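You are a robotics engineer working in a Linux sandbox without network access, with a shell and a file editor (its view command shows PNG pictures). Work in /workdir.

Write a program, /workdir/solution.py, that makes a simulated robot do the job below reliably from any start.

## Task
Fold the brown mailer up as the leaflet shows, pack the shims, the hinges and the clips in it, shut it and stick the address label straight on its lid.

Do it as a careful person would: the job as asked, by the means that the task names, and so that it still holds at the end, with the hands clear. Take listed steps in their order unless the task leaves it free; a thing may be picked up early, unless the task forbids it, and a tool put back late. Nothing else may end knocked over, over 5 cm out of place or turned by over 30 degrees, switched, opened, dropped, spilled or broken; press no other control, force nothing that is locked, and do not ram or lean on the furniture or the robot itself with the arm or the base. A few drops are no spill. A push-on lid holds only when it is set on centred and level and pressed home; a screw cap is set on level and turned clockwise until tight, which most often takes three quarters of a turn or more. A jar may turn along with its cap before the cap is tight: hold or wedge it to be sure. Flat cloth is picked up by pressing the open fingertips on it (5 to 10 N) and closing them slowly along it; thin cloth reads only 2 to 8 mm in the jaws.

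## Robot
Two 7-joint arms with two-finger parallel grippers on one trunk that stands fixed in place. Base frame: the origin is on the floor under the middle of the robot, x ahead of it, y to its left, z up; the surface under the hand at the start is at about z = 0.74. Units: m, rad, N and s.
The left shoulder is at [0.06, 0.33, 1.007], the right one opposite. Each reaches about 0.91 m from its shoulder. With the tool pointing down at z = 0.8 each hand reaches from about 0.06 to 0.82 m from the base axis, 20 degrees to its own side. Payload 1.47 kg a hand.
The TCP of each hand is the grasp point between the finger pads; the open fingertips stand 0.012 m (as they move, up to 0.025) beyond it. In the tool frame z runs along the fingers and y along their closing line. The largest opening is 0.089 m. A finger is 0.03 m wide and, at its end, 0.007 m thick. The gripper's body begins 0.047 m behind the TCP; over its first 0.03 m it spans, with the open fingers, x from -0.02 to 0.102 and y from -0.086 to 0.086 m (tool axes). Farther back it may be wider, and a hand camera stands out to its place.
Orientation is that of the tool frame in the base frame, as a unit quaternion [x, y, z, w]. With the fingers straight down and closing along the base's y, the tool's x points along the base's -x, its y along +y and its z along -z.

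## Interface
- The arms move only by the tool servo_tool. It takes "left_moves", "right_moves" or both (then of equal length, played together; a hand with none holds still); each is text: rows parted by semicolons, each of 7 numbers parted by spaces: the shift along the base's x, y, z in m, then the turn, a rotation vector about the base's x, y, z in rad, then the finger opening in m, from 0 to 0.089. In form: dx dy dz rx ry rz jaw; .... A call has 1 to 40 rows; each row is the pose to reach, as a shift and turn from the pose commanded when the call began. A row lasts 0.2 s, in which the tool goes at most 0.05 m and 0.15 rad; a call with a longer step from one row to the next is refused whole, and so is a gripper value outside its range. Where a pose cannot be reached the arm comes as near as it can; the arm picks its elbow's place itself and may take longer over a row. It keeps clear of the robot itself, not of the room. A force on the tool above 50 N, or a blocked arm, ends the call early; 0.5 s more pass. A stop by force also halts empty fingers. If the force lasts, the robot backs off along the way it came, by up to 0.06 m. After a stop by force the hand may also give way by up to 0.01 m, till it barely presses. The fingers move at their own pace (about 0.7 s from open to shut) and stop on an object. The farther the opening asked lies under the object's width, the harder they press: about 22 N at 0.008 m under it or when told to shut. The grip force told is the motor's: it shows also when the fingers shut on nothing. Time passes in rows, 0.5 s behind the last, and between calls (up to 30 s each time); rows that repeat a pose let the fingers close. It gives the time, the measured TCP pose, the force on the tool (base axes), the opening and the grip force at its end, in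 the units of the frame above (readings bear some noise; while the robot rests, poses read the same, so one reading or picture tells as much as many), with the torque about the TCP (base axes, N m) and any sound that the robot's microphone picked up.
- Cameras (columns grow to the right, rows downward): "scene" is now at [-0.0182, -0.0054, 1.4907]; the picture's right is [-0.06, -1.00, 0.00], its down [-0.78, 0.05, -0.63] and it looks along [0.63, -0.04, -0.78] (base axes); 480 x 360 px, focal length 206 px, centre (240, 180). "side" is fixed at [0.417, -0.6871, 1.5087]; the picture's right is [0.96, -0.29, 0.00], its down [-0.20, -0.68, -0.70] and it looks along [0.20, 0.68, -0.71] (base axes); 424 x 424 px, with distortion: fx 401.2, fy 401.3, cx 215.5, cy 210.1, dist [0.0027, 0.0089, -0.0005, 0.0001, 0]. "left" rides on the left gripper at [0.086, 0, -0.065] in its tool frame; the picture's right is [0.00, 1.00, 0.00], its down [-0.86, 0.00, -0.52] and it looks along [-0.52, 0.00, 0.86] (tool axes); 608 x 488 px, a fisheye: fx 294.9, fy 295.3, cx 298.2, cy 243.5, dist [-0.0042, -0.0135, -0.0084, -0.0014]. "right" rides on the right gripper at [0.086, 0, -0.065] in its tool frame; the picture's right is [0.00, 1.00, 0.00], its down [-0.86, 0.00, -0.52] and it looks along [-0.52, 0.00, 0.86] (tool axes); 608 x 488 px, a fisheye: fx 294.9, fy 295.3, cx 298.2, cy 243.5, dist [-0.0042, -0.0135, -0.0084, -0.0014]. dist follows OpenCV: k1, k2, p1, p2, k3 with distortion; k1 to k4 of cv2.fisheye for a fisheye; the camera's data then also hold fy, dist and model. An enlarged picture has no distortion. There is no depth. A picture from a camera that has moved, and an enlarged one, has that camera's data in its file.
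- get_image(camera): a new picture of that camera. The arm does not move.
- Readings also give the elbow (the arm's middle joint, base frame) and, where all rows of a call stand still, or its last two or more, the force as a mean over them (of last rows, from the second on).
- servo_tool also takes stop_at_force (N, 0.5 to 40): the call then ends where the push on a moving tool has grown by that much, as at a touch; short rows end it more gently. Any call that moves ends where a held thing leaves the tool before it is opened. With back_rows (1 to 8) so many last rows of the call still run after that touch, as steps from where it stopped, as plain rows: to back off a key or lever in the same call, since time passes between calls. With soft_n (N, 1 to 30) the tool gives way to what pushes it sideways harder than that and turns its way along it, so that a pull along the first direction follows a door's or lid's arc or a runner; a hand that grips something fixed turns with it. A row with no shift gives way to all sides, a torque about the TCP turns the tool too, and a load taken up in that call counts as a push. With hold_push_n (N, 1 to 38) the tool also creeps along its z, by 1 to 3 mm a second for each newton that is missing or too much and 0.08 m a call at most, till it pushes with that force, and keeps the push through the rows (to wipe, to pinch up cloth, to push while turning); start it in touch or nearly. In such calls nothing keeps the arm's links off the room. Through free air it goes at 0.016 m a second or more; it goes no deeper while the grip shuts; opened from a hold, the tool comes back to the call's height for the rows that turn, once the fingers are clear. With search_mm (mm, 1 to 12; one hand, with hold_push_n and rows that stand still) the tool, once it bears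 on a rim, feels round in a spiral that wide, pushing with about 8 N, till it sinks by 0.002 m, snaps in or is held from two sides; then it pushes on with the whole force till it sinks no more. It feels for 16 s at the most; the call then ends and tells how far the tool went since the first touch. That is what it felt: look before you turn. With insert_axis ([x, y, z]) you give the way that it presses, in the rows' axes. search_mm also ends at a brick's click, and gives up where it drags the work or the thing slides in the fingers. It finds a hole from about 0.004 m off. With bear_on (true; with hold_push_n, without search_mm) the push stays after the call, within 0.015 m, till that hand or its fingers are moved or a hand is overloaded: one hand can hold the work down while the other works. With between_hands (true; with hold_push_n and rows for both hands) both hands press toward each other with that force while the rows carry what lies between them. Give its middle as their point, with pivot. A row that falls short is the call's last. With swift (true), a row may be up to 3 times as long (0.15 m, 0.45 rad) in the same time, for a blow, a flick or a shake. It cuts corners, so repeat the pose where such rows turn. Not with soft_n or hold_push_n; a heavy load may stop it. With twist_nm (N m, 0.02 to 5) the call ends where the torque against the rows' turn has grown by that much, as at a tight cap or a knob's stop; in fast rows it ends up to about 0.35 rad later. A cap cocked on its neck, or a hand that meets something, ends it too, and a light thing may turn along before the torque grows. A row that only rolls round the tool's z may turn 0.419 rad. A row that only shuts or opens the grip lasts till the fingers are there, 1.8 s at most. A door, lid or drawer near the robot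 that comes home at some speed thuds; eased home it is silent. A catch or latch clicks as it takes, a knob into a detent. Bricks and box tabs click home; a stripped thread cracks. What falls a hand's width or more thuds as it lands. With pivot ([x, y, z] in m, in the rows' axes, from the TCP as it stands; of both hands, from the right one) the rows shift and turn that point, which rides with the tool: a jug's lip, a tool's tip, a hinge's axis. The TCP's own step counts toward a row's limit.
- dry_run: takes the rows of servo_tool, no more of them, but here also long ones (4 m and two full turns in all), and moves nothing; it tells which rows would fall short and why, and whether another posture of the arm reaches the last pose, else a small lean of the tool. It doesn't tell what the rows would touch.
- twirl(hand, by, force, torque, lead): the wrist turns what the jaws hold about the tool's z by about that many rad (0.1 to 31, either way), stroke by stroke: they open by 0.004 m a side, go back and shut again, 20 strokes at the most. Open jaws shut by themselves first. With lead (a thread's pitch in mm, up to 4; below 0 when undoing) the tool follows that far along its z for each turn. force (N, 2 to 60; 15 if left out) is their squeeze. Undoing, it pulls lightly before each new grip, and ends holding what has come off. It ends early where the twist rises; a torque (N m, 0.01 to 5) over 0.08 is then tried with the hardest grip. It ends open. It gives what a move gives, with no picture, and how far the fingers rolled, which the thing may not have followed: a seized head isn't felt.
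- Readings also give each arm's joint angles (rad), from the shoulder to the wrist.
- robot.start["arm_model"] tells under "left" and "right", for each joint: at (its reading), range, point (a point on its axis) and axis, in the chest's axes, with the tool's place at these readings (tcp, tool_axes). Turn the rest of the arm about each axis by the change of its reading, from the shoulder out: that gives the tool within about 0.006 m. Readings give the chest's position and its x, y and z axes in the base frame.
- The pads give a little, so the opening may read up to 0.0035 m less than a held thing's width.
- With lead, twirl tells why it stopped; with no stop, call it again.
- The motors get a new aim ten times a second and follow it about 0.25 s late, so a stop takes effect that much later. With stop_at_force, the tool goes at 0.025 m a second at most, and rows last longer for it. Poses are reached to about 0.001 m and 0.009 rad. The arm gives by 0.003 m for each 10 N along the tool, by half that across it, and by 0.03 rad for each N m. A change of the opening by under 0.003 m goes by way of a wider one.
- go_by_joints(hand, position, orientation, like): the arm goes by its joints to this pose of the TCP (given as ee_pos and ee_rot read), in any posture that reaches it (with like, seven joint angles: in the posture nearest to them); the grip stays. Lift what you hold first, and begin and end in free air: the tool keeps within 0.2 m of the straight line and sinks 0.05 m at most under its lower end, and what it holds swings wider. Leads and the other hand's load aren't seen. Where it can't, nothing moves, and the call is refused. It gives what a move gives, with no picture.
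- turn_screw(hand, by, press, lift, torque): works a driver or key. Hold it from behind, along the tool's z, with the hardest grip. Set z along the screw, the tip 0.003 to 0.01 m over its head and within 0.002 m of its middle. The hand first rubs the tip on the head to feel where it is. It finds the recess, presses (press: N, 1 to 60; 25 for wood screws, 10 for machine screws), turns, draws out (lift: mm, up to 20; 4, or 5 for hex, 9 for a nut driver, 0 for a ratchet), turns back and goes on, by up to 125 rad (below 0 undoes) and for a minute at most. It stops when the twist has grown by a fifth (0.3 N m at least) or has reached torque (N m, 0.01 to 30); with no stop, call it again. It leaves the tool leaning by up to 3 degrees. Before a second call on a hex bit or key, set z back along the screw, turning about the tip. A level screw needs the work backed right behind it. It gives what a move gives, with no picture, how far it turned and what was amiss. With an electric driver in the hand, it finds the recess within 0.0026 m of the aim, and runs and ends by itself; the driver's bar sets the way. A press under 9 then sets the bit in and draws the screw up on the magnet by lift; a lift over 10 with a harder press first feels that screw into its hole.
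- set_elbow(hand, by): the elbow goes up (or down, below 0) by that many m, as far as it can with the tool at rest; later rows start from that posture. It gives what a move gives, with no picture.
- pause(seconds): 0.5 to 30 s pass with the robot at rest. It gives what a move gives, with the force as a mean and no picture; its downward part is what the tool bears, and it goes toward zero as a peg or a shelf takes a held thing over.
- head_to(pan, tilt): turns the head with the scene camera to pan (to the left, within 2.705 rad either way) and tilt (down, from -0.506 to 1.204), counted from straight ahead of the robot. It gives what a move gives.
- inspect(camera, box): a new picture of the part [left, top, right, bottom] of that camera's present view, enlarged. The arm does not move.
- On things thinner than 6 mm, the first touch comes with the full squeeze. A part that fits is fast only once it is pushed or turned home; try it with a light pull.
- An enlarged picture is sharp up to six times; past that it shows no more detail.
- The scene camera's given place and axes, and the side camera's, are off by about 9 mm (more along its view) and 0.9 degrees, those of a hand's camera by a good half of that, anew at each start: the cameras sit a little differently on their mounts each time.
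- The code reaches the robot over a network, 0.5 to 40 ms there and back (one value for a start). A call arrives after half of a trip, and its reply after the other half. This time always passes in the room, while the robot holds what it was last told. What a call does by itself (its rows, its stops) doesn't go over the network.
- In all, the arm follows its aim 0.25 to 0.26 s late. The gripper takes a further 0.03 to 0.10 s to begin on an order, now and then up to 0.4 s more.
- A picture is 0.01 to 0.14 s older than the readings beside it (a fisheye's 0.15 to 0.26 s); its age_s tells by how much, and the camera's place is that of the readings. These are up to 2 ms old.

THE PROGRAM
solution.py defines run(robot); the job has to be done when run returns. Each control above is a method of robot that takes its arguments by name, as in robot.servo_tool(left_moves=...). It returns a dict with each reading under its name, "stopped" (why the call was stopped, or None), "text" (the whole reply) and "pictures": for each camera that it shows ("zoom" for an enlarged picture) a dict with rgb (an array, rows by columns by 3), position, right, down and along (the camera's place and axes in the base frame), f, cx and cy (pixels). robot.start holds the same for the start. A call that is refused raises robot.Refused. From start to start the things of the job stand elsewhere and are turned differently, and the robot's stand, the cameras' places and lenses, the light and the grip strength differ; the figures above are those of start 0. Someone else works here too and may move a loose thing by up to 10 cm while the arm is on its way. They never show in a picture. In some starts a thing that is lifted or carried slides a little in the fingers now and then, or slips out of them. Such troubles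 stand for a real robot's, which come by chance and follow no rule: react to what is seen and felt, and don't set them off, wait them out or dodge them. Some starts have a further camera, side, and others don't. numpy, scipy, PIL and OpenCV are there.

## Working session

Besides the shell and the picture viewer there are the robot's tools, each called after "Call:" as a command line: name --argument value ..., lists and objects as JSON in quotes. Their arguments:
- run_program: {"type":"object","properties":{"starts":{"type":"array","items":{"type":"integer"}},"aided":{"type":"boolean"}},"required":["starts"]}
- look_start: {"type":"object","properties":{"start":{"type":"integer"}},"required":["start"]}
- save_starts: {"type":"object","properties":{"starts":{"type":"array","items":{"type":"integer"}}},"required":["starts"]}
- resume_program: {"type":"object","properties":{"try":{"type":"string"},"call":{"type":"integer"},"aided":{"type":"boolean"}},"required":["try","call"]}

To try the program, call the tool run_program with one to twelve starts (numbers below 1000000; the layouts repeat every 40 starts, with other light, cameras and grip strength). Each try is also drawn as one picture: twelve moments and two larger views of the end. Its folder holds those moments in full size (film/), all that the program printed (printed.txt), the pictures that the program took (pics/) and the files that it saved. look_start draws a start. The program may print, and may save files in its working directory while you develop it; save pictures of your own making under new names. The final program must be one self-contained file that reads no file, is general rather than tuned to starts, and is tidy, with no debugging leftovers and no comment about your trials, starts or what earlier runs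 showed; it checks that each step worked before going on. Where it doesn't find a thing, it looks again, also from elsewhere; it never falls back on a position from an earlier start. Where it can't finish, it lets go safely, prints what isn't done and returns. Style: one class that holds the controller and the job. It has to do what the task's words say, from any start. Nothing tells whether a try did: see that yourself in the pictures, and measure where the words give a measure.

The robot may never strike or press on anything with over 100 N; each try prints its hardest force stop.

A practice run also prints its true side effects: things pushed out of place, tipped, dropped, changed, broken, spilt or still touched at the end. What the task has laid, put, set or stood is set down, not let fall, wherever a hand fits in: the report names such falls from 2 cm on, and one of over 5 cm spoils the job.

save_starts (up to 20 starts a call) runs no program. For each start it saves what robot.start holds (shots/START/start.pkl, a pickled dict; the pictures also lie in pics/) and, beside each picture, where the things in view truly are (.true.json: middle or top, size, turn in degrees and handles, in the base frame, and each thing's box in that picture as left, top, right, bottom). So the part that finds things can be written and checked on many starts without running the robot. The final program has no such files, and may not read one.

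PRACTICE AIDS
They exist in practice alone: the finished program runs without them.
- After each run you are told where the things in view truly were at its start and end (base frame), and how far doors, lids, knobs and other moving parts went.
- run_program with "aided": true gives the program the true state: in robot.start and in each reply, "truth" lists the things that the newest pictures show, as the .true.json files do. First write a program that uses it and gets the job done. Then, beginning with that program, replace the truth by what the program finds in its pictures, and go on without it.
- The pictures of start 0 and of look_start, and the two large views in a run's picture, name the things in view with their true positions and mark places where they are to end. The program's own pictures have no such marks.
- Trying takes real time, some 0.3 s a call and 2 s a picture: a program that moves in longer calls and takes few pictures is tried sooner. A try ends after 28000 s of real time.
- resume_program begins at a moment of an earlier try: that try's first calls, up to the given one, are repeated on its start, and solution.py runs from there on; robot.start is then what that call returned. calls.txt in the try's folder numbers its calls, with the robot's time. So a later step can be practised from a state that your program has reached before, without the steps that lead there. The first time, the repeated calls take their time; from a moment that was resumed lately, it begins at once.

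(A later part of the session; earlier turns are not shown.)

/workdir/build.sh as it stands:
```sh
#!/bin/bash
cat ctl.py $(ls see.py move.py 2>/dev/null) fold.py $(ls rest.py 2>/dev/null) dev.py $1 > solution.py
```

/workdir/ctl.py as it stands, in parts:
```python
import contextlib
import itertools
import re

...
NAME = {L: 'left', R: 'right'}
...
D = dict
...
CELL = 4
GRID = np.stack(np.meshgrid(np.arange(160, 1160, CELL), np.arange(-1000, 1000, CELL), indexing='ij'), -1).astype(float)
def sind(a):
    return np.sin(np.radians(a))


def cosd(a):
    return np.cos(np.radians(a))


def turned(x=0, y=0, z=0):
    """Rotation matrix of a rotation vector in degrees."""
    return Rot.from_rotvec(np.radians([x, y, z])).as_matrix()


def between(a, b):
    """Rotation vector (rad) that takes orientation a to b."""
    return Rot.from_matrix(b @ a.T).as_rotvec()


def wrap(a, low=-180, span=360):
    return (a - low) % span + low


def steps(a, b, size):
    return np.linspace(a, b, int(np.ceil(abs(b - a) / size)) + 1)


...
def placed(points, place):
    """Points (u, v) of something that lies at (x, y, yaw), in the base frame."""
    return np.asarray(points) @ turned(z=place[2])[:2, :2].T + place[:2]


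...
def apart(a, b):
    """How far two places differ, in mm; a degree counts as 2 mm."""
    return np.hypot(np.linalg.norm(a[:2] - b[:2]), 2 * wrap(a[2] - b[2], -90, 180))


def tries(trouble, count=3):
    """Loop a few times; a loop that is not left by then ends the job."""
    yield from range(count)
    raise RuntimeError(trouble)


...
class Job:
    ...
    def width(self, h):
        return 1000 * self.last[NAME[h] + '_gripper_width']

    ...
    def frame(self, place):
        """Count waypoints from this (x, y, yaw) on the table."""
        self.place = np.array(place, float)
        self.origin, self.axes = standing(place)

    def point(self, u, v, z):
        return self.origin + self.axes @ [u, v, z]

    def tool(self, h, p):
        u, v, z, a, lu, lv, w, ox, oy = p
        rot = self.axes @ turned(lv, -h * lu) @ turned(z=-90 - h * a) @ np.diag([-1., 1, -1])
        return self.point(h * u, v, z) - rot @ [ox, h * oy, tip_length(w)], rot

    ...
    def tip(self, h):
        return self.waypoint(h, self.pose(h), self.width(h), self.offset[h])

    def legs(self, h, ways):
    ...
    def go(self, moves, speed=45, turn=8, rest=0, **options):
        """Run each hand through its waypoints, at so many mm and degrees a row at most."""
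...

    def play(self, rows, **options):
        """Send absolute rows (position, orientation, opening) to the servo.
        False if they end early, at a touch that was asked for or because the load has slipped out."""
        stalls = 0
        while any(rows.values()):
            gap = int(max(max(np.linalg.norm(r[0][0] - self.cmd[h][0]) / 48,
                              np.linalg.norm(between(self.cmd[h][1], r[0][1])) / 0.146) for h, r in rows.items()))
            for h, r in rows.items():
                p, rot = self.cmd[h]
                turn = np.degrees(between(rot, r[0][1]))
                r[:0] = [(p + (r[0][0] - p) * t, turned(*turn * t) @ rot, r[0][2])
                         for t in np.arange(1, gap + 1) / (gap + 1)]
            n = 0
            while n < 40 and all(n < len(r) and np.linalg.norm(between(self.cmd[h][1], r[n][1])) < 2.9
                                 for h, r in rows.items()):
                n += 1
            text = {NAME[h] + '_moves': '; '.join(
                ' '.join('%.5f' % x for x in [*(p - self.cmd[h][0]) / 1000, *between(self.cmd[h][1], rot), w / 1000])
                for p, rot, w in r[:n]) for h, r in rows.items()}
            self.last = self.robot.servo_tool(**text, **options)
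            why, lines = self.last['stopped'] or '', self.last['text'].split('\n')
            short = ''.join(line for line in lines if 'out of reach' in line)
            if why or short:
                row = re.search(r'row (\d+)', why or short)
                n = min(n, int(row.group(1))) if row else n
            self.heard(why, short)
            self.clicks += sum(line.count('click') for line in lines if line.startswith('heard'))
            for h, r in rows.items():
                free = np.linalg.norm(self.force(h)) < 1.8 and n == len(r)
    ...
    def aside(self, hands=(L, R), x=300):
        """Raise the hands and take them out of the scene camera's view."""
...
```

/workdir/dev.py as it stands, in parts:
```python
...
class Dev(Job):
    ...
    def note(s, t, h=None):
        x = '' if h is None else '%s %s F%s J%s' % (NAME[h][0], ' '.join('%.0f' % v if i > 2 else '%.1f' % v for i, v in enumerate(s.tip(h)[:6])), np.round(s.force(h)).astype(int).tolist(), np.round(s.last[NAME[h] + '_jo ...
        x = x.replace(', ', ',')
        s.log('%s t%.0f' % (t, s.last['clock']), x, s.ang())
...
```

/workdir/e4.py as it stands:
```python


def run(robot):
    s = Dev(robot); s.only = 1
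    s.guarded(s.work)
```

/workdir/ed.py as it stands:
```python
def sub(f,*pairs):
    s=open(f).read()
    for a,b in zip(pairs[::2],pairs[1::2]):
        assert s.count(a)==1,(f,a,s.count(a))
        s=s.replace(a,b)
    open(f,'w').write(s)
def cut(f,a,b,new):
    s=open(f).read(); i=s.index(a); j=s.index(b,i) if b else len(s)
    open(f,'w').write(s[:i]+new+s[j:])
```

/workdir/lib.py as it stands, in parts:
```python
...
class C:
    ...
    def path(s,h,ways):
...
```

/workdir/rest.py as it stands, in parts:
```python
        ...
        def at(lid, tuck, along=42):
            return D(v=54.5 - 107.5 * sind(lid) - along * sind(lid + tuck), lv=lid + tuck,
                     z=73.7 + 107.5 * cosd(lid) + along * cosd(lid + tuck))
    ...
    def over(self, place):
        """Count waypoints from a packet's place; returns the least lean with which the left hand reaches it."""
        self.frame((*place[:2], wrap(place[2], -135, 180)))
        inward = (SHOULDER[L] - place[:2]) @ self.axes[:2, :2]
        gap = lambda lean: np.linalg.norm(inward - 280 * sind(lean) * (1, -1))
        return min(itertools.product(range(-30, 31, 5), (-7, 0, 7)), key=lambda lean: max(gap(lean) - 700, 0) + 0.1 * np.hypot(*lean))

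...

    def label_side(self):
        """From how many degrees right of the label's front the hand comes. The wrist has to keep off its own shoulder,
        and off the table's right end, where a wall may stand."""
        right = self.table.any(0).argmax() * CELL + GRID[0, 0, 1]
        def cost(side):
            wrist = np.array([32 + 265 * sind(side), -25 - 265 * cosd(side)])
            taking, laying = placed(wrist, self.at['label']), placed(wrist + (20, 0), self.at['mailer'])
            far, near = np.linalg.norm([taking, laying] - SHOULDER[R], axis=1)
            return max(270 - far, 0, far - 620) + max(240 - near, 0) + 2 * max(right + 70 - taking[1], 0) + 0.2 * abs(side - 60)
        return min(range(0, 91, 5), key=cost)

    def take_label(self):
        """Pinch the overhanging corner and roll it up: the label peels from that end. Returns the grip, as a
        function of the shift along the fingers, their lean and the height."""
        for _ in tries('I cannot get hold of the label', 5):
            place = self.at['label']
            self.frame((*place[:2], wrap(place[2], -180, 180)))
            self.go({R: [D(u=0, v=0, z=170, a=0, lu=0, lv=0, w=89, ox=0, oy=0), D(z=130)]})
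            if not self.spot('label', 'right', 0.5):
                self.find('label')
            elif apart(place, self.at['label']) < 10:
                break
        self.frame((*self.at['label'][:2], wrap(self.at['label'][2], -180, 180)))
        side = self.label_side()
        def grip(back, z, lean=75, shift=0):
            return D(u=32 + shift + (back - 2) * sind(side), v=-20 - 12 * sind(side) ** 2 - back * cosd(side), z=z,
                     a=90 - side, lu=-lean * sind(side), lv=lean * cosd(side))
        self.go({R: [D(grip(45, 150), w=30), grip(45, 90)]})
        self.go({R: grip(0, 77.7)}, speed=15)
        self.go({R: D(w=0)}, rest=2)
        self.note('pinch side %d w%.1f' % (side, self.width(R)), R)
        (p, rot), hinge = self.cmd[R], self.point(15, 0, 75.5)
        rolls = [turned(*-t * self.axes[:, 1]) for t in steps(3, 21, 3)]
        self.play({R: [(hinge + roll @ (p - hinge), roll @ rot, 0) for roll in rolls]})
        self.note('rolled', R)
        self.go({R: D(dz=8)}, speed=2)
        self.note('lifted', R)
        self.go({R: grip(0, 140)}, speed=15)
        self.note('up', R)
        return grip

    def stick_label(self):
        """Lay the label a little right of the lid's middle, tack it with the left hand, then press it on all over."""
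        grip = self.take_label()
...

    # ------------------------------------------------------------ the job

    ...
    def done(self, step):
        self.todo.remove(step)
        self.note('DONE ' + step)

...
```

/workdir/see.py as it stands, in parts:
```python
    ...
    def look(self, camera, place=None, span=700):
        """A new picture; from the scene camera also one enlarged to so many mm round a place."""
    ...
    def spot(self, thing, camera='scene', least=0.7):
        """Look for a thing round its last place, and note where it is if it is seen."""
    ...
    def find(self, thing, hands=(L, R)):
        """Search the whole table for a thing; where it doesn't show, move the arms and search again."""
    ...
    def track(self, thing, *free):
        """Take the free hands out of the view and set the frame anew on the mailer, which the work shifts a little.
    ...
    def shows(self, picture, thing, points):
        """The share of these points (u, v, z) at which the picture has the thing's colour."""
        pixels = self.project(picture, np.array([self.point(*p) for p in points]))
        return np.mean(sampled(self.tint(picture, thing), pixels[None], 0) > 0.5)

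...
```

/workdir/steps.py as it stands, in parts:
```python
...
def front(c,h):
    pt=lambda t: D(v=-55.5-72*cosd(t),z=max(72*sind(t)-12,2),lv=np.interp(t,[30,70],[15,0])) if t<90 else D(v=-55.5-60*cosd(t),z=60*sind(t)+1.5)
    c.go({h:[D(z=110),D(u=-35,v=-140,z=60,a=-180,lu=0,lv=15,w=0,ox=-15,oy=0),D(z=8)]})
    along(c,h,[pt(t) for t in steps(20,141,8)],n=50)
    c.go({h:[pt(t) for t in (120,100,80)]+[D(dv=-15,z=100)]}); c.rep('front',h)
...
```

```bash
cd /workdir && cat > tmp/p86.py <<'EOF'
import sys; sys.path.insert(0,'.')
from ed import *
cut('rest.py', "    def label_side(self):", "    # ------------------------------------------------------------ the job", '''    def label_grip(self, side, back, z, lean=75, shift=0):
        """The right hand at the label's free corner, coming from so many degrees right of its front."""
        return D(u=32 + shift + (back - 2) * sind(side), v=-20 - 12 * sind(side) ** 2 - back * cosd(side), z=z,
                 a=90 - side, lu=-lean * sind(side), lv=lean * cosd(side))

    def label_side(self):
        """The side from which the arm can both take and lay the label, with its wrist well off the table's right end."""
        right = self.table.any(0).argmax() * CELL + GRID[0, 0, 1]
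        sides, cost = np.arange(0, 91, 10), []
        for side in sides:
            grip, poses = functools.partial(self.label_grip, side), []
            for place, ways in ((self.at['mailer'], [grip(0, 220, 0, 20), grip(0, 140, 75, 20), grip(0, 87, 65, 20), grip(35, 130, 45, 20)]),
                                (self.at['label'], [grip(35, 150), grip(35, 90), grip(0, 77), grip(0, 140), grip(0, 220, 0)])):
                self.frame(place)
                poses[:0] = [self.tool(R, a + (b - a) * t) for a, b in self.legs(R, ways) for t in (0.25, 0.5, 0.75, 1)]
                poses = poses[3 * (place is self.at['mailer']):]
            cost.append(400 * ('short' in self.robot.dry_run(right_moves=self.text(R, [(*p, 0) for p in poses]))['text']))
        wrists = placed(np.transpose([32 + 265 * sind(sides), -25 - 265 * cosd(sides)]), self.at['label'])
        cost = np.convolve(cost, (0.15, 1, 0.15), 'same') + 2 * np.maximum(right + 90 - wrists[:, 1], 0) + 0.3 * abs(sides - 30)
        return sides[cost.argmin()]

    def take_label(self):
        """Pinch the overhanging corner and roll it up: the label peels from that end. Returns the grip."""
        self.aside((R,))
        for _ in tries('I cannot get hold of the label', 5):
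            place = self.at['label']
            self.frame(place)
            self.go({R: [D(u=0, v=0, z=170, a=0, lu=0, lv=0, w=89, ox=0, oy=0), D(z=130)]})
            if not self.spot('label', 'right', 0.5):
                self.find('label')
            elif apart(place, self.at['label']) < 10:
                side = self.label_side()
                grip = functools.partial(self.label_grip, side)
                self.go({R: [D(grip(35, 150), w=30), grip(35, 90)]})
                self.go({R: grip(0, 77.7)}, speed=15)
                self.go({R: D(w=0)}, rest=2)
                self.note('pinch side %d w%.1f' % (side, self.width(R)), R)
                (p, rot), hinge = self.cmd[R], self.point(15, 0, 75.5)
                rolls = [turned(*-t * self.axes[:, 1]) for t in steps(3, 21, 3)]
                self.play({R: [(hinge + roll @ (p - hinge), roll @ rot, 0) for roll in rolls]})
                self.note('rolled', R)
                self.go({R: D(dz=8)}, speed=2)
                self.note('lifted', R)
                self.go({R: grip(0, 140)}, speed=15)
                self.go({R: grip(0, 220, 0)})
                hanging = list(itertools.product(range(-20, 21, 4), range(-20, 21, 4), [190]))
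                share = self.shows(self.look('right'), 'label', np.add(hanging, (*self.tip(R)[:2], 0)))
                self.note('up %.2f' % share, R)
                return grip

    def lay_label(self, grip, goal):
        """Lower the held label onto the lid; where the left camera shows it askew, lift it and lay it anew."""
        aim = self.at['mailer']
        self.go({R: grip(0, 220, 0, 20), L: D(u=230, v=10, z=170, a=-90, lu=0, lv=0, w=0, ox=0, oy=0)})
        for _ in tries('the label does not lie straight'):
            self.frame(aim)
            self.go({R: grip(0, 140, shift=20)})
            self.note('over', R)
            self.go({R: [grip(0, 100, shift=20), grip(0, 92, 70, 20), grip(0, 87, 65, 20)]}, speed=15, turn=3)
            self.go({L: D(u=70, z=160)})
            self.at['label'] = goal
            if not self.spot('label', 'left', 0.35):
                raise RuntimeError('I have lost the label')
            self.note('laid %s' % np.round(self.at['label'] - goal, 1), R)
            turn = wrap(goal[2] - self.at['label'][2], -90, 180)
            if abs(turn) < 3.5 and apart(self.at['label'], goal) < 14:
                break
            aim = np.array([*placed(aim[:2] - self.at['label'][:2], np.array([*goal[:2], turn])), aim[2] + turn])
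            self.go({L: D(u=150)})
            self.go({R: grip(0, 140, shift=20)}, speed=5)

    def stick_label(self):
        """Lay the label a little right of the lid's middle, tack it with the left hand, then press it on all over."""
        grip = self.take_label()
        self.track('box')
        goal = np.array([*placed((20, 0), self.place), self.place[2]])
        self.lay_label(grip, goal)
        self.go({L: [D(u=100, v=10, z=170, a=0, lu=-25), D(u=10, v=3, z=100)]})
        self.go({L: D(z=70)}, speed=4)
        self.note('tack', L)
        self.go({R: D(w=8)}, rest=2)
        self.go({R: grip(30, 97, 60, 20)}, speed=4)
        self.note('out', R)
        self.go({L: D(z=100), R: grip(35, 130, 45, 20)})
        self.go({R: [D(z=190, lu=0, lv=0), D(u=280, v=0, z=220)]})
        self.frame(self.at['mailer'])
        self.go({L: D(a=-90, lu=0)})
        for v in (0, 23, -23):
            for u in (-10, 5, 20, 35, 50):
                z = 71.5 + 0.07 * v
                self.go({L: [D(u=-u, v=v, z=z + 8), D(z=z + 3), D(z=z - 5), {}, D(z=z + 8)]}, speed=15)
        self.go({L: D(u=-20, v=0, z=140, w=89)})
        seen = self.spot('label', 'left')
        self.note('label %s %s' % (seen, np.round(self.at['label'] - goal, 1)))
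        self.go({L: D(u=250, z=220)})
        if not seen or apart(self.at['label'], goal) > 20:
            raise RuntimeError('the label is not straight on the lid')
        self.done('label')

''')
sub('ctl.py', "import contextlib\n", "import contextlib\nimport functools\n",
"""            text = {NAME[h] + '_moves': '; '.join(
                ' '.join('%.5f' % x for x in [*(p - self.cmd[h][0]) / 1000, *between(self.cmd[h][1], rot), w / 1000])
                for p, rot, w in r[:n]) for h, r in rows.items()}
            self.last = self.robot.servo_tool(**text, **options)
""", """            self.last = self.robot.servo_tool(**{NAME[h] + '_moves': self.text(h, r[:n]) for h, r in rows.items()}, **options)
""",
"    def play(self, rows, **options):", '''    def text(self, h, rows):
        """Absolute rows (position, orientation, opening) as the servo takes them."""
        return '; '.join(' '.join('%.5f' % x for x in [*(p - self.cmd[h][0]) / 1000, *between(self.cmd[h][1], rot), w / 1000])
                         for p, rot, w in rows)

    def play(self, rows, **options):''',
'''"""Send absolute rows (position, orientation, opening) to the servo.
        False if they end early, at a touch that was asked for or because the load has slipped out."""''',
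'''"""Send rows to the servo. False if they end early, at a touch that was asked for or because the load has slipped out."""''')
EOF
python3 tmp/p86.py; grep -n "'label'\]" see.py move.py rest.py | head -30
```

```text
move.py:5:        return self.leaflet | drawn([placed(oblong(120, 118) + (0, 48), self.at['label'])])
rest.py:156:                                (self.at['label'], [grip(35, 150), grip(35, 90), grip(0, 77), grip(0, 140), grip(0, 220, 0)])):
rest.py:161:        wrists = placed(np.transpose([32 + 265 * sind(sides), -25 - 265 * cosd(sides)]), self.at['label'])
rest.py:169:            place = self.at['label']
rest.py:174:            elif apart(place, self.at['label']) < 10:
rest.py:204:            self.at['label'] = goal
rest.py:207:            self.note('laid %s' % np.round(self.at['label'] - goal, 1), R)
rest.py:208:            turn = wrap(goal[2] - self.at['label'][2], -90, 180)
rest.py:209:            if abs(turn) < 3.5 and apart(self.at['label'], goal) < 14:
rest.py:211:            aim = np.array([*placed(aim[:2] - self.at['label'][:2], np.array([*goal[:2], turn])), aim[2] + turn])
rest.py:237:        self.note('label %s %s' % (seen, np.round(self.at['label'] - goal, 1)))
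rest.py:239:        if not seen or apart(self.at['label'], goal) > 20:
```

```bash
cd /workdir && cat > tmp/p87.py <<'EOF'
import sys; sys.path.insert(0,'.')
from ed import *
cut('rest.py', "        right = self.table.any(0)", "        wrists = placed(", '''        def rows(thing, *ways):
            self.frame(self.at[thing])
            return [(*self.tool(R, a + (b - a) * t), 0) for a, b in self.legs(R, ways) for t in (0.25, 0.5, 0.75, 1)]
        right = self.table.any(0).argmax() * CELL + GRID[0, 0, 1]
        sides, cost = np.arange(0, 91, 10), []
        for side in sides:
            grip = functools.partial(self.label_grip, side)
            laying = rows('mailer', grip(0, 220, 0, 20), grip(0, 140, 75, 20), grip(0, 87, 65, 20), grip(35, 130, 45, 20))
            taking = rows('label', grip(35, 150), grip(35, 90), grip(0, 77), grip(0, 140), grip(0, 220, 0))
            cost.append(400 * ('short' in self.robot.dry_run(right_moves=self.text(R, taking + laying[3:]))['text']))
''')
cut('rest.py', "                hanging = list(", "    def lay_label", '''                self.note('up', R)
                if not self.spot('label', 'right', 0.5):
                    return grip

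''')
EOF
python3 tmp/p87.py; ./build.sh e4.py; python3 -c "import ast;ast.parse(open('solution.py').read())"
```

```text
(no output)
```

Call:
run_program --starts '[43,44,49,75,78,66,61,55,47,42]' --aided true

```text
start 43: the program ran to its end; ended at 495 s after 325 calls; force stops 1, the hardest at 50 N; side effects: parcel lid is still touched; picture: runs/087_start43/film.png
truly, at the start (base frame, m): brown mailer middle [0.559, 0.029, 0.741], turned -80.0 degrees; shims middle [0.611, 0.321, 0.748], turned -8.0 degrees; brown mailer inside top [0.563, 0.03, 0.743], turned -80.0 degrees; hinges middle [0.791, 0.336, 0.748], turned -179.0 degrees; clips middle [0.714, 0.448, 0.748], turned -28.0 degrees; address label middle [0.493, -0.356, 0.815], turned -121.0 degrees; brown mailer right front ear middle [0.49, -0.104, 0.741], turned to -0.0 degrees (shut 90.0, open 0.0); brown mailer front wall middle [0.469, 0.014, 0.741], turned to 0.0 degrees (shut 90.0, open 0.0); brown mailer right outer wall middle [0.582, -0.103, 0.741], turned to -0.0 degrees (shut 90.0, open 0.0); brown mailer right wall top middle [0.588, -0.142, 0.741], turned to 0.0 degrees (shut 90.0, open 0.0); brown mailer right inner wall middle [0.595, -0.18, 0.741], turned to 0.0 degrees (shut 90.0, open 0.0); brown mailer left front ear middle [0.45, 0.132, 0.741], turned to -0.0 degrees (shut 90.0, open 0.0); brown mailer left inner wall middle [0.523, 0.239, 0.741], turned to 0.0 degrees (shut 90.0, open 0.0); brown mailer right back ear middle [0.668, -0.074, 0.741], turned to 0.0 degrees (shut 90.0, open 0.0); brown mailer left wall top middle [0.53, 0.201, 0.741], turned to 0.0 degrees (shut 90.0, open 0.0); brown mailer back wall middle [0.649, 0.045, 0.741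], turned to -0.0 degrees (shut 90.0, open 0.0)
truly, at the end (base frame, m): brown mailer middle [0.515, 0.038, 0.741], turned -81.0 degrees; shims middle [0.522, 0.04, 0.751], turned -83.0 degrees; brown mailer inside top [0.519, 0.038, 0.743], turned -81.0 degrees; hinges middle [0.524, 0.038, 0.767], turned 99.0 degrees; clips middle [0.523, 0.04, 0.783], turned -82.0 degrees; address label middle [0.493, -0.356, 0.815], turned -121.0 degrees; brown mailer lid middle [0.533, 0.04, 0.842], turned to 64.7 degrees (shut 90.0, open 0.0); brown mailer tuck flap middle [0.46, 0.029, 0.854], turned to 62.0 degrees (shut 90.0, open 0.0); brown mailer left lid wing middle [0.506, 0.125, 0.819], turned to 88.6 degrees (shut 90.0, open 0.0); brown mailer left wall top middle [0.5, 0.132, 0.814], turned to 86.5 degrees (shut 90.0, open 0.0); brown mailer left inner wall middle [0.501, 0.128, 0.778], turned to 92.9 degrees (shut 90.0, open 0.0); brown mailer back wall middle [0.574, 0.047, 0.777], turned to 83.1 degrees (shut 90.0, open 0.0); brown mailer left outer wall middle [0.5, 0.135, 0.778], turned to 89.5 degrees (shut 90.0, open 0.0); brown mailer left back ear middle [0.535, 0.137, 0.779], turned to 89.4 degrees (shut 90.0, open 0.0); brown mailer left front ear middle [0.465, 0.126, 0.779], turned to 89.6 degrees (shut 90.0, open 0.0); brown mailer front wall middle [0.456, 0.028, 0.777], turned to 82.8 degrees (shut 90.0, open 0.0)
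truly, parts that move: brown mailer right front ear turns from 90 (shut) to 0 (open) degrees: -0 at the start, -33.4 to 172 on the way, 89.5 at the end; brown mailer front wall turns from 90 (shut) to 0 (open) degrees: 0 at the start, -0.7 to 151.3 on the way, 82.8 at the end; brown mailer right outer wall turns from 90 (shut) to 0 (open) degrees: -0 at the start, -0.2 to 90.3 on the way, 89.6 at the end; brown mailer right wall top turns from 90 (shut) to 0 (open) degrees: 0 at the start, -0.5 to 98.1 on the way, 85.1 at the end; brown mailer right inner wall turns from 90 (shut) to 0 (open) degrees: 0 at the start, -0.6 to 109.8 on the way, 94.3 at the end; brown mailer left front ear turns from 90 (shut) to 0 (open) degrees: -0 at the start, -14.9 to 169.1 on the way, 89.6 at the end; brown mailer left inner wall turns from 90 (shut) to 0 (open) degrees: 0 at the start, 0 to 109.8 on the way, 92.9 at the end; brown mailer right back ear turns from 90 (shut) to 0 (open) degrees: 0 at the start, -14.9 to 161 on the way, 89.5 at the end
FAIL ['shut', 'label'] a move was cut short: stopped in row 4 (left hand): the force on the tool passed its limit at 50 N (

start 44: the program ran to its end; ended at 593 s after 383 calls; force stops 0; side effects: none; picture: runs/087_start44/film.png
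truly, at the start (base frame, m): brown mailer middle [0.555, -0.03, 0.741], turned -60.0 degrees; shims middle [0.818, 0.312, 0.748], turned -10.0 degrees; brown mailer inside top [0.559, -0.028, 0.743], turned -60.0 degrees; hinges middle [0.503, 0.256, 0.748], turned 14.0 degrees; clips middle [0.699, 0.327, 0.748], turned 106.0 degrees; address label middle [0.69, -0.441, 0.815], turned -97.0 degrees; brown mailer front wall middle [0.476, -0.075, 0.741], turned to 0.0 degrees (shut 90.0, open 0.0); brown mailer right front ear middle [0.536, -0.178, 0.741], turned to -0.0 degrees (shut 90.0, open 0.0); brown mailer left inner wall middle [0.45, 0.155, 0.741], turned to 0.0 degrees (shut 90.0, open 0.0); brown mailer left front ear middle [0.418, 0.03, 0.741], turned to -0.0 degrees (shut 90.0, open 0.0); brown mailer left wall top middle [0.47, 0.121, 0.741], turned to 0.0 degrees (shut 90.0, open 0.0); brown mailer right outer wall middle [0.622, -0.147, 0.741], turned to -0.0 degrees (shut 90.0, open 0.0); brown mailer left outer wall middle [0.489, 0.087, 0.741], turned to -0.0 degrees (shut 90.0, open 0.0); brown mailer right wall top middle [0.641, -0.181, 0.741], turned to 0.0 degrees (shut 90.0, open 0.0); brown mailer right inner wall middle [0.66, -0.215, 0.741], turned to 0.0 degrees (shut 90.0, open 0.0); brown mailer left back ear middle [0.575, 0.119, 0.741], turned to 0.0 degrees (shut 90.0, open 0.0)
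truly, at the end (base frame, m): brown mailer middle [0.601, -0.042, 0.741], turned -110.0 degrees; shims middle [0.604, -0.045, 0.751], turned -110.0 degrees; brown mailer inside top [0.604, -0.044, 0.743], turned -110.0 degrees; hinges middle [0.603, -0.043, 0.767], turned -110.0 degrees; clips middle [0.602, -0.042, 0.783], turned 70.0 degrees; address label middle [0.69, -0.441, 0.815], turned -97.0 degrees; brown mailer right lid wing middle [0.572, -0.125, 0.825], turned to 89.1 degrees (shut 90.0, open 0.0); brown mailer right wall top middle [0.568, -0.132, 0.814], turned to 86.6 degrees (shut 90.0, open 0.0); brown mailer right outer wall middle [0.567, -0.135, 0.778], turned to 89.6 degrees (shut 90.0, open 0.0); brown mailer right inner wall middle [0.569, -0.128, 0.778], turned to 92.9 degrees (shut 90.0, open 0.0); brown mailer right back ear middle [0.599, -0.143, 0.778], turned to 89.5 degrees (shut 90.0, open 0.0); brown mailer right front ear middle [0.539, -0.121, 0.776], turned to 89.5 degrees (shut 90.0, open 0.0); brown mailer tuck flap middle [0.547, -0.023, 0.886], turned to 25.1 degrees (shut 90.0, open 0.0); brown mailer lid middle [0.617, -0.048, 0.846], turned to 56.4 degrees (shut 90.0, open 0.0); brown mailer left wall top middle [0.633, 0.047, 0.813], turned to 90.6 degrees (shut 90.0, open 0.0); brown mailer left lid wing middle [0.632, 0.038, 0.825], turned to 91.0 degrees (shut 90.0, open 0.0)
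truly, parts that move: brown mailer front wall turns from 90 (shut) to 0 (open) degrees: 0 at the start, -0.2 to 149.1 on the way, 90.2 at the end; brown mailer right front ear turns from 90 (shut) to 0 (open) degrees: -0 at the start, -26.5 to 172 on the way, 89.5 at the end; brown mailer left inner wall turns from 90 (shut) to 0 (open) degrees: 0 at the start, 0 to 109.2 on the way, 88.8 at the end; brown mailer left front ear turns from 90 (shut) to 0 (open) degrees: -0 at the start, -10.5 to 166.3 on the way, 89.5 at the end; brown mailer left wall top turns from 90 (shut) to 0 (open) degrees: 0 at the start, -0.5 to 97.8 on the way, 90.6 at the end; brown mailer right outer wall turns from 90 (shut) to 0 (open) degrees: -0 at the start, -0 to 90.3 on the way, 89.6 at the end; brown mailer left outer wall turns from 90 (shut) to 0 (open) degrees: -0 at the start, -0 to 90.3 on the way, 89.6 at the end; brown mailer right wall top turns from 90 (shut) to 0 (open) degrees: 0 at the start, -0.4 to 90.3 on the way, 86.6 at the end
FAIL ['shut', 'label'] the lid does not stay shut

start 49: the program ran to its end; ended at 545 s after 372 calls; force stops 0; side effects: parcel label is still touched; picture: runs/087_start49/film.png
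truly, at the start (base frame, m): brown mailer middle [0.52, -0.072, 0.741], turned -85.0 degrees; shims middle [0.451, 0.306, 0.748], turned -119.0 degrees; brown mailer inside top [0.524, -0.072, 0.743], turned -85.0 degrees; hinges middle [0.624, 0.168, 0.748], turned 75.0 degrees; clips middle [0.644, 0.313, 0.748], turned 78.0 degrees; address label middle [0.488, -0.428, 0.815], turned -65.0 degrees; brown mailer right wall top middle [0.536, -0.246, 0.741], turned to 0.0 degrees (shut 90.0, open 0.0); brown mailer right inner wall middle [0.539, -0.284, 0.741], turned to 0.0 degrees (shut 90.0, open 0.0); brown mailer right outer wall middle [0.532, -0.206, 0.741], turned to -0.0 degrees (shut 90.0, open 0.0); label feeder middle [0.532, -0.408, 0.777], turned -65.0 degrees; brown mailer right back ear middle [0.621, -0.184, 0.741], turned to 0.0 degrees (shut 90.0, open 0.0); brown mailer right front ear middle [0.441, -0.199, 0.741], turned to -0.0 degrees (shut 90.0, open 0.0); brown mailer right lid wing middle [0.711, -0.17, 0.741], turned to 0.0 degrees (shut 90.0, open 0.0); brown mailer left inner wall middle [0.502, 0.139, 0.741], turned to 0.0 degrees (shut 90.0, open 0.0); brown mailer back wall middle [0.612, -0.064, 0.741], turned to -0.0 degrees (shut 90.0, open 0.0); brown mailer left wall top middle [0.505, 0.101, 0.741], turned to 0.0 degrees (shut 90.0, open 0.0)
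truly, at the end (base frame, m): brown mailer middle [0.5, 0.002, 0.741], turned -95.0 degrees; shims middle [0.504, 0.001, 0.751], turned -95.0 degrees; brown mailer inside top [0.504, 0.002, 0.743], turned -95.0 degrees; hinges middle [0.504, 0.001, 0.767], turned 85.0 degrees; clips middle [0.502, 0.001, 0.783], turned 85.0 degrees; address label middle [0.493, -0.018, 0.868], turned -91.0 degrees; brown mailer right wall top middle [0.491, -0.093, 0.814], turned to 85.4 degrees (shut 90.0, open 0.0); brown mailer lid middle [0.501, 0.002, 0.811], turned to 92.7 degrees (shut 90.0, open 0.0); brown mailer right lid wing middle [0.495, -0.085, 0.785], turned to 89.2 degrees (shut 90.0, open 0.0); brown mailer right front ear middle [0.46, -0.09, 0.776], turned to 89.5 degrees (shut 90.0, open 0.0); brown mailer front wall middle [0.444, 0.007, 0.777], turned to 89.2 degrees (shut 90.0, open 0.0); brown mailer tuck flap middle [0.448, 0.007, 0.776], turned to 86.8 degrees (shut 90.0, open 0.0); brown mailer right inner wall middle [0.491, -0.089, 0.779], turned to 94.0 degrees (shut 90.0, open 0.0); brown mailer right outer wall middle [0.491, -0.096, 0.778], turned to 89.6 degrees (shut 90.0, open 0.0); brown mailer right back ear middle [0.522, -0.095, 0.776], turned to 89.5 degrees (shut 90.0, open 0.0); brown mailer back wall middle [0.555, -0.003, 0.778], turned to 89.8 degrees (shut 90.0, open 0.0)
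truly, parts that move: brown mailer right wall top turns from 90 (shut) to 0 (open) degrees: 0 at the start, -0.5 to 97.1 on the way, 85.4 at the end; brown mailer right inner wall turns from 90 (shut) to 0 (open) degrees: 0 at the start, -0.5 to 109.7 on the way, 94 at the end; brown mailer right outer wall turns from 90 (shut) to 0 (open) degrees: -0 at the start, -0.1 to 90.3 on the way, 89.6 at the end; brown mailer right back ear turns from 90 (shut) to 0 (open) degrees: 0 at the start, -22.5 to 165.7 on the way, 89.5 at the end; brown mailer right front ear turns from 90 (shut) to 0 (open) degrees: -0 at the start, -23.2 to 169.6 on the way, 89.5 at the end; brown mailer right lid wing turns from 90 (shut) to 0 (open) degrees: 0 at the start, 0 to 172 on the way, 89.2 at the end; brown mailer left inner wall turns from 90 (shut) to 0 (open) degrees: 0 at the start, 0 to 109.4 on the way, 90.1 at the end; brown mailer back wall turns from 90 (shut) to 0 (open) degrees: -0 at the start, -0 to 147.9 on the way, 89.8 at the end
FAIL ['label'] the arm does not get where it should

start 75: the program ran to its end; ended at 551 s after 368 calls; force stops 1, the hardest at 59 N; side effects: parcel lid is still touched; picture: runs/087_start75/film.png
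truly, at the start (base frame, m): brown mailer middle [0.453, -0.132, 0.741], turned -108.0 degrees; shims middle [0.509, 0.185, 0.748], turned 56.0 degrees; brown mailer inside top [0.457, -0.133, 0.743], turned -108.0 degrees; hinges middle [0.761, 0.027, 0.748], turned -170.0 degrees; clips middle [0.627, 0.085, 0.748], turned 72.0 degrees; address label middle [0.554, -0.652, 0.815], turned -96.0 degrees; brown mailer right inner wall middle [0.388, -0.334, 0.741], turned to 0.0 degrees (shut 90.0, open 0.0); brown mailer right wall top middle [0.4, -0.298, 0.741], turned to 0.0 degrees (shut 90.0, open 0.0); brown mailer right outer wall middle [0.412, -0.26, 0.741], turned to -0.0 degrees (shut 90.0, open 0.0); brown mailer right back ear middle [0.503, -0.274, 0.741], turned to 0.0 degrees (shut 90.0, open 0.0); brown mailer left inner wall middle [0.518, 0.07, 0.741], turned to 0.0 degrees (shut 90.0, open 0.0); brown mailer left wall top middle [0.506, 0.034, 0.741], turned to 0.0 degrees (shut 90.0, open 0.0); brown mailer left front ear middle [0.404, 0.009, 0.741], turned to -0.0 degrees (shut 90.0, open 0.0); brown mailer right front ear middle [0.331, -0.219, 0.741], turned to -0.0 degrees (shut 90.0, open 0.0); brown mailer left outer wall middle [0.494, -0.004, 0.741], turned to -0.0 degrees (shut 90.0, open 0.0); brown mailer right lid wing middle [0.591, -0.296, 0.741], turned to 0.0 degrees (shut 90.0, open 0.0)
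truly, at the end (base frame, m): brown mailer middle [0.5, -0.076, 0.741], turned -97.0 degrees; shims middle [0.504, -0.076, 0.751], turned 83.0 degrees; brown mailer inside top [0.504, -0.076, 0.743], turned -97.0 degrees; hinges middle [0.503, -0.077, 0.767], turned 83.0 degrees; clips middle [0.503, -0.077, 0.783], turned 83.0 degrees; address label middle [0.554, -0.652, 0.815], turned -96.0 degrees; brown mailer lid middle [0.518, -0.078, 0.84], turned to 66.5 degrees (shut 90.0, open 0.0); brown mailer tuck flap middle [0.444, -0.069, 0.851], turned to 61.9 degrees (shut 90.0, open 0.0); brown mailer right lid wing middle [0.494, -0.163, 0.817], turned to 88.6 degrees (shut 90.0, open 0.0); brown mailer right wall top middle [0.488, -0.17, 0.814], turned to 77.3 degrees (shut 90.0, open 0.0); brown mailer right inner wall middle [0.488, -0.166, 0.78], turned to 102.0 degrees (shut 90.0, open 0.0); brown mailer back wall middle [0.559, -0.083, 0.777], turned to 82.8 degrees (shut 90.0, open 0.0); brown mailer front wall middle [0.44, -0.068, 0.777], turned to 82.4 degrees (shut 90.0, open 0.0); brown mailer right outer wall middle [0.487, -0.173, 0.778], turned to 89.7 degrees (shut 90.0, open 0.0); brown mailer right back ear middle [0.523, -0.174, 0.779], turned to 89.5 degrees (shut 90.0, open 0.0); brown mailer right front ear middle [0.453, -0.166, 0.779], turned to 89.5 degrees (shut 90.0, open 0.0)
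truly, parts that move: brown mailer right inner wall turns from 90 (shut) to 0 (open) degrees: 0 at the start, -0.5 to 111.4 on the way, 102 at the end; brown mailer right wall top turns from 90 (shut) to 0 (open) degrees: 0 at the start, -0.5 to 80.6 on the way, 77.3 at the end; brown mailer right outer wall turns from 90 (shut) to 0 (open) degrees: -0 at the start, -0.1 to 90.3 on the way, 89.7 at the end; brown mailer right back ear turns from 90 (shut) to 0 (open) degrees: 0 at the start, -29.1 to 166.4 on the way, 89.5 at the end; brown mailer left inner wall turns from 90 (shut) to 0 (open) degrees: 0 at the start, 0 to 109.4 on the way, 89.6 at the end; brown mailer left wall top turns from 90 (shut) to 0 (open) degrees: 0 at the start, -0.4 to 97.7 on the way, 89.8 at the end; brown mailer left front ear turns from 90 (shut) to 0 (open) degrees: -0 at the start, -19.6 to 168.7 on the way, 89.5 at the end; brown mailer right front ear turns from 90 (shut) to 0 (open) degrees: -0 at the start, -41.7 to 170.7 on the way, 89.5 at the end
FAIL ['shut', 'label'] a move was cut short: stopped in row 4 (right hand): the force on the tool passed its limit at 59 N

start 78: the program ran to its end; ended at 460 s after 301 calls; force stops 1, the hardest at 60 N; side effects: parcel lid is still touched; picture: runs/087_start78/film.png
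truly, at the start (base frame, m): brown mailer middle [0.526, -0.04, 0.741], turned -42.0 degrees; shims middle [0.52, 0.428, 0.748], turned -48.0 degrees; brown mailer inside top [0.529, -0.037, 0.743], turned -42.0 degrees; hinges middle [0.808, 0.237, 0.748], turned 78.0 degrees; clips middle [0.707, 0.327, 0.748], turned -107.0 degrees; address label middle [0.501, -0.403, 0.815], turned -89.0 degrees; brown mailer front wall middle [0.465, -0.108, 0.741], turned to 0.0 degrees (shut 90.0, open 0.0); brown mailer left front ear middle [0.377, -0.027, 0.741], turned to -0.0 degrees (shut 90.0, open 0.0); brown mailer right front ear middle [0.555, -0.187, 0.741], turned to -0.0 degrees (shut 90.0, open 0.0); brown mailer left outer wall middle [0.426, 0.05, 0.741], turned to -0.0 degrees (shut 90.0, open 0.0); brown mailer right outer wall middle [0.626, -0.13, 0.741], turned to -0.0 degrees (shut 90.0, open 0.0); brown mailer left wall top middle [0.397, 0.076, 0.741], turned to -0.0 degrees (shut 90.0, open 0.0); brown mailer back wall middle [0.587, 0.028, 0.741], turned to -0.0 degrees (shut 90.0, open 0.0); brown mailer right wall top middle [0.655, -0.157, 0.741], turned to 0.0 degrees (shut 90.0, open 0.0); brown mailer left inner wall middle [0.368, 0.102, 0.741], turned to -0.0 degrees (shut 90.0, open 0.0); brown mailer left back ear middle [0.497, 0.107, 0.741], turned to 0.0 degrees (shut 90.0, open 0.0)
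truly, at the end (base frame, m): brown mailer middle [0.504, -0.002, 0.741], turned -96.0 degrees; shims middle [0.508, -0.005, 0.751], turned -96.0 degrees; brown mailer inside top [0.508, -0.003, 0.743], turned -96.0 degrees; hinges middle [0.51, -0.007, 0.767], turned 85.0 degrees; clips middle [0.508, -0.007, 0.783], turned -95.0 degrees; address label middle [0.501, -0.403, 0.815], turned -89.0 degrees; brown mailer lid middle [0.522, -0.004, 0.84], turned to 66.7 degrees (shut 90.0, open 0.0); brown mailer tuck flap middle [0.448, 0.004, 0.85], turned to 61.7 degrees (shut 90.0, open 0.0); brown mailer right lid wing middle [0.499, -0.09, 0.817], turned to 88.6 degrees (shut 90.0, open 0.0); brown mailer right wall top middle [0.494, -0.097, 0.814], turned to 85.3 degrees (shut 90.0, open 0.0); brown mailer right inner wall middle [0.494, -0.093, 0.779], turned to 94.1 degrees (shut 90.0, open 0.0); brown mailer back wall middle [0.564, -0.009, 0.777], turned to 83.1 degrees (shut 90.0, open 0.0); brown mailer front wall middle [0.445, 0.004, 0.777], turned to 82.7 degrees (shut 90.0, open 0.0); brown mailer right outer wall middle [0.494, -0.1, 0.778], turned to 89.6 degrees (shut 90.0, open 0.0); brown mailer right front ear middle [0.459, -0.093, 0.779], turned to 89.5 degrees (shut 90.0, open 0.0); brown mailer right back ear middle [0.529, -0.101, 0.779], turned to 89.4 degrees (shut 90.0, open 0.0)
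truly, parts that move: brown mailer front wall turns from 90 (shut) to 0 (open) degrees: 0 at the start, -0.1 to 150.5 on the way, 82.7 at the end; brown mailer left front ear turns from 90 (shut) to 0 (open) degrees: -0 at the start, -11.9 to 172 on the way, 89.5 at the end; brown mailer right front ear turns from 90 (shut) to 0 (open) degrees: -0 at the start, -28.5 to 170.9 on the way, 89.5 at the end; brown mailer left outer wall turns from 90 (shut) to 0 (open) degrees: -0 at the start, -0 to 90.3 on the way, 89.6 at the end; brown mailer right outer wall turns from 90 (shut) to 0 (open) degrees: -0 at the start, -0 to 90.3 on the way, 89.6 at the end; brown mailer left wall top turns from 90 (shut) to 0 (open) degrees: -0 at the start, -0.4 to 97.8 on the way, 88.3 at the end; brown mailer back wall turns from 90 (shut) to 0 (open) degrees: -0 at the start, -0 to 148.4 on the way, 83.1 at the end; brown mailer right wall top turns from 90 (shut) to 0 (open) degrees: 0 at the start, -0.4 to 98.4 on the way, 85.3 at the end
FAIL ['shut', 'label'] a move was cut short: stopped in row 4 (right hand): the force on the tool passed its limit at 60 N

start 66: the program ran to its end; ended at 36 s after 28 calls; force stops 0; side effects: none; picture: runs/087_start66/film.png
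truly, at the start (base frame, m): brown mailer middle [0.551, -0.129, 0.741], turned -121.0 degrees; shims middle [0.598, 0.326, 0.748], turned -4.0 degrees; brown mailer inside top [0.555, -0.131, 0.743], turned -121.0 degrees; hinges middle [0.746, 0.217, 0.748], turned 49.0 degrees; clips middle [0.636, 0.211, 0.748], turned -103.0 degrees; address label middle [0.494, -0.514, 0.815], turned -53.0 degrees; brown mailer right wall top middle [0.463, -0.278, 0.741], turned to 0.0 degrees (shut 90.0, open 0.0); brown mailer right outer wall middle [0.483, -0.244, 0.741], turned to -0.0 degrees (shut 90.0, open 0.0); brown mailer right inner wall middle [0.443, -0.312, 0.741], turned to 0.0 degrees (shut 90.0, open 0.0); brown mailer right back ear middle [0.568, -0.278, 0.741], turned to 0.0 degrees (shut 90.0, open 0.0); brown mailer right front ear middle [0.413, -0.186, 0.741], turned to -0.0 degrees (shut 90.0, open 0.0); brown mailer left inner wall middle [0.659, 0.054, 0.741], turned to 0.0 degrees (shut 90.0, open 0.0); brown mailer left front ear middle [0.535, 0.02, 0.741], turned to -0.0 degrees (shut 90.0, open 0.0); brown mailer left wall top middle [0.64, 0.021, 0.741], turned to 0.0 degrees (shut 90.0, open 0.0); label feeder middle [0.532, -0.485, 0.777], turned -53.0 degrees; brown mailer left outer wall middle [0.62, -0.013, 0.741], turned to -0.0 degrees (shut 90.0, open 0.0)
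truly, at the end (base frame, m): brown mailer middle [0.551, -0.129, 0.741], turned -121.0 degrees; shims middle [0.598, 0.326, 0.748], turned -4.0 degrees; brown mailer inside top [0.555, -0.131, 0.743], turned -121.0 degrees; hinges middle [0.746, 0.217, 0.748], turned 49.0 degrees; clips middle [0.636, 0.211, 0.748], turned -103.0 degrees; address label middle [0.494, -0.514, 0.815], turned -53.0 degrees; label feeder middle [0.532, -0.485, 0.777], turned -53.0 degrees; brown mailer right inner wall middle [0.443, -0.312, 0.741], turned to 0.0 degrees (shut 90.0, open 0.0); brown mailer right wall top middle [0.463, -0.278, 0.741], turned to 0.0 degrees (shut 90.0, open 0.0)
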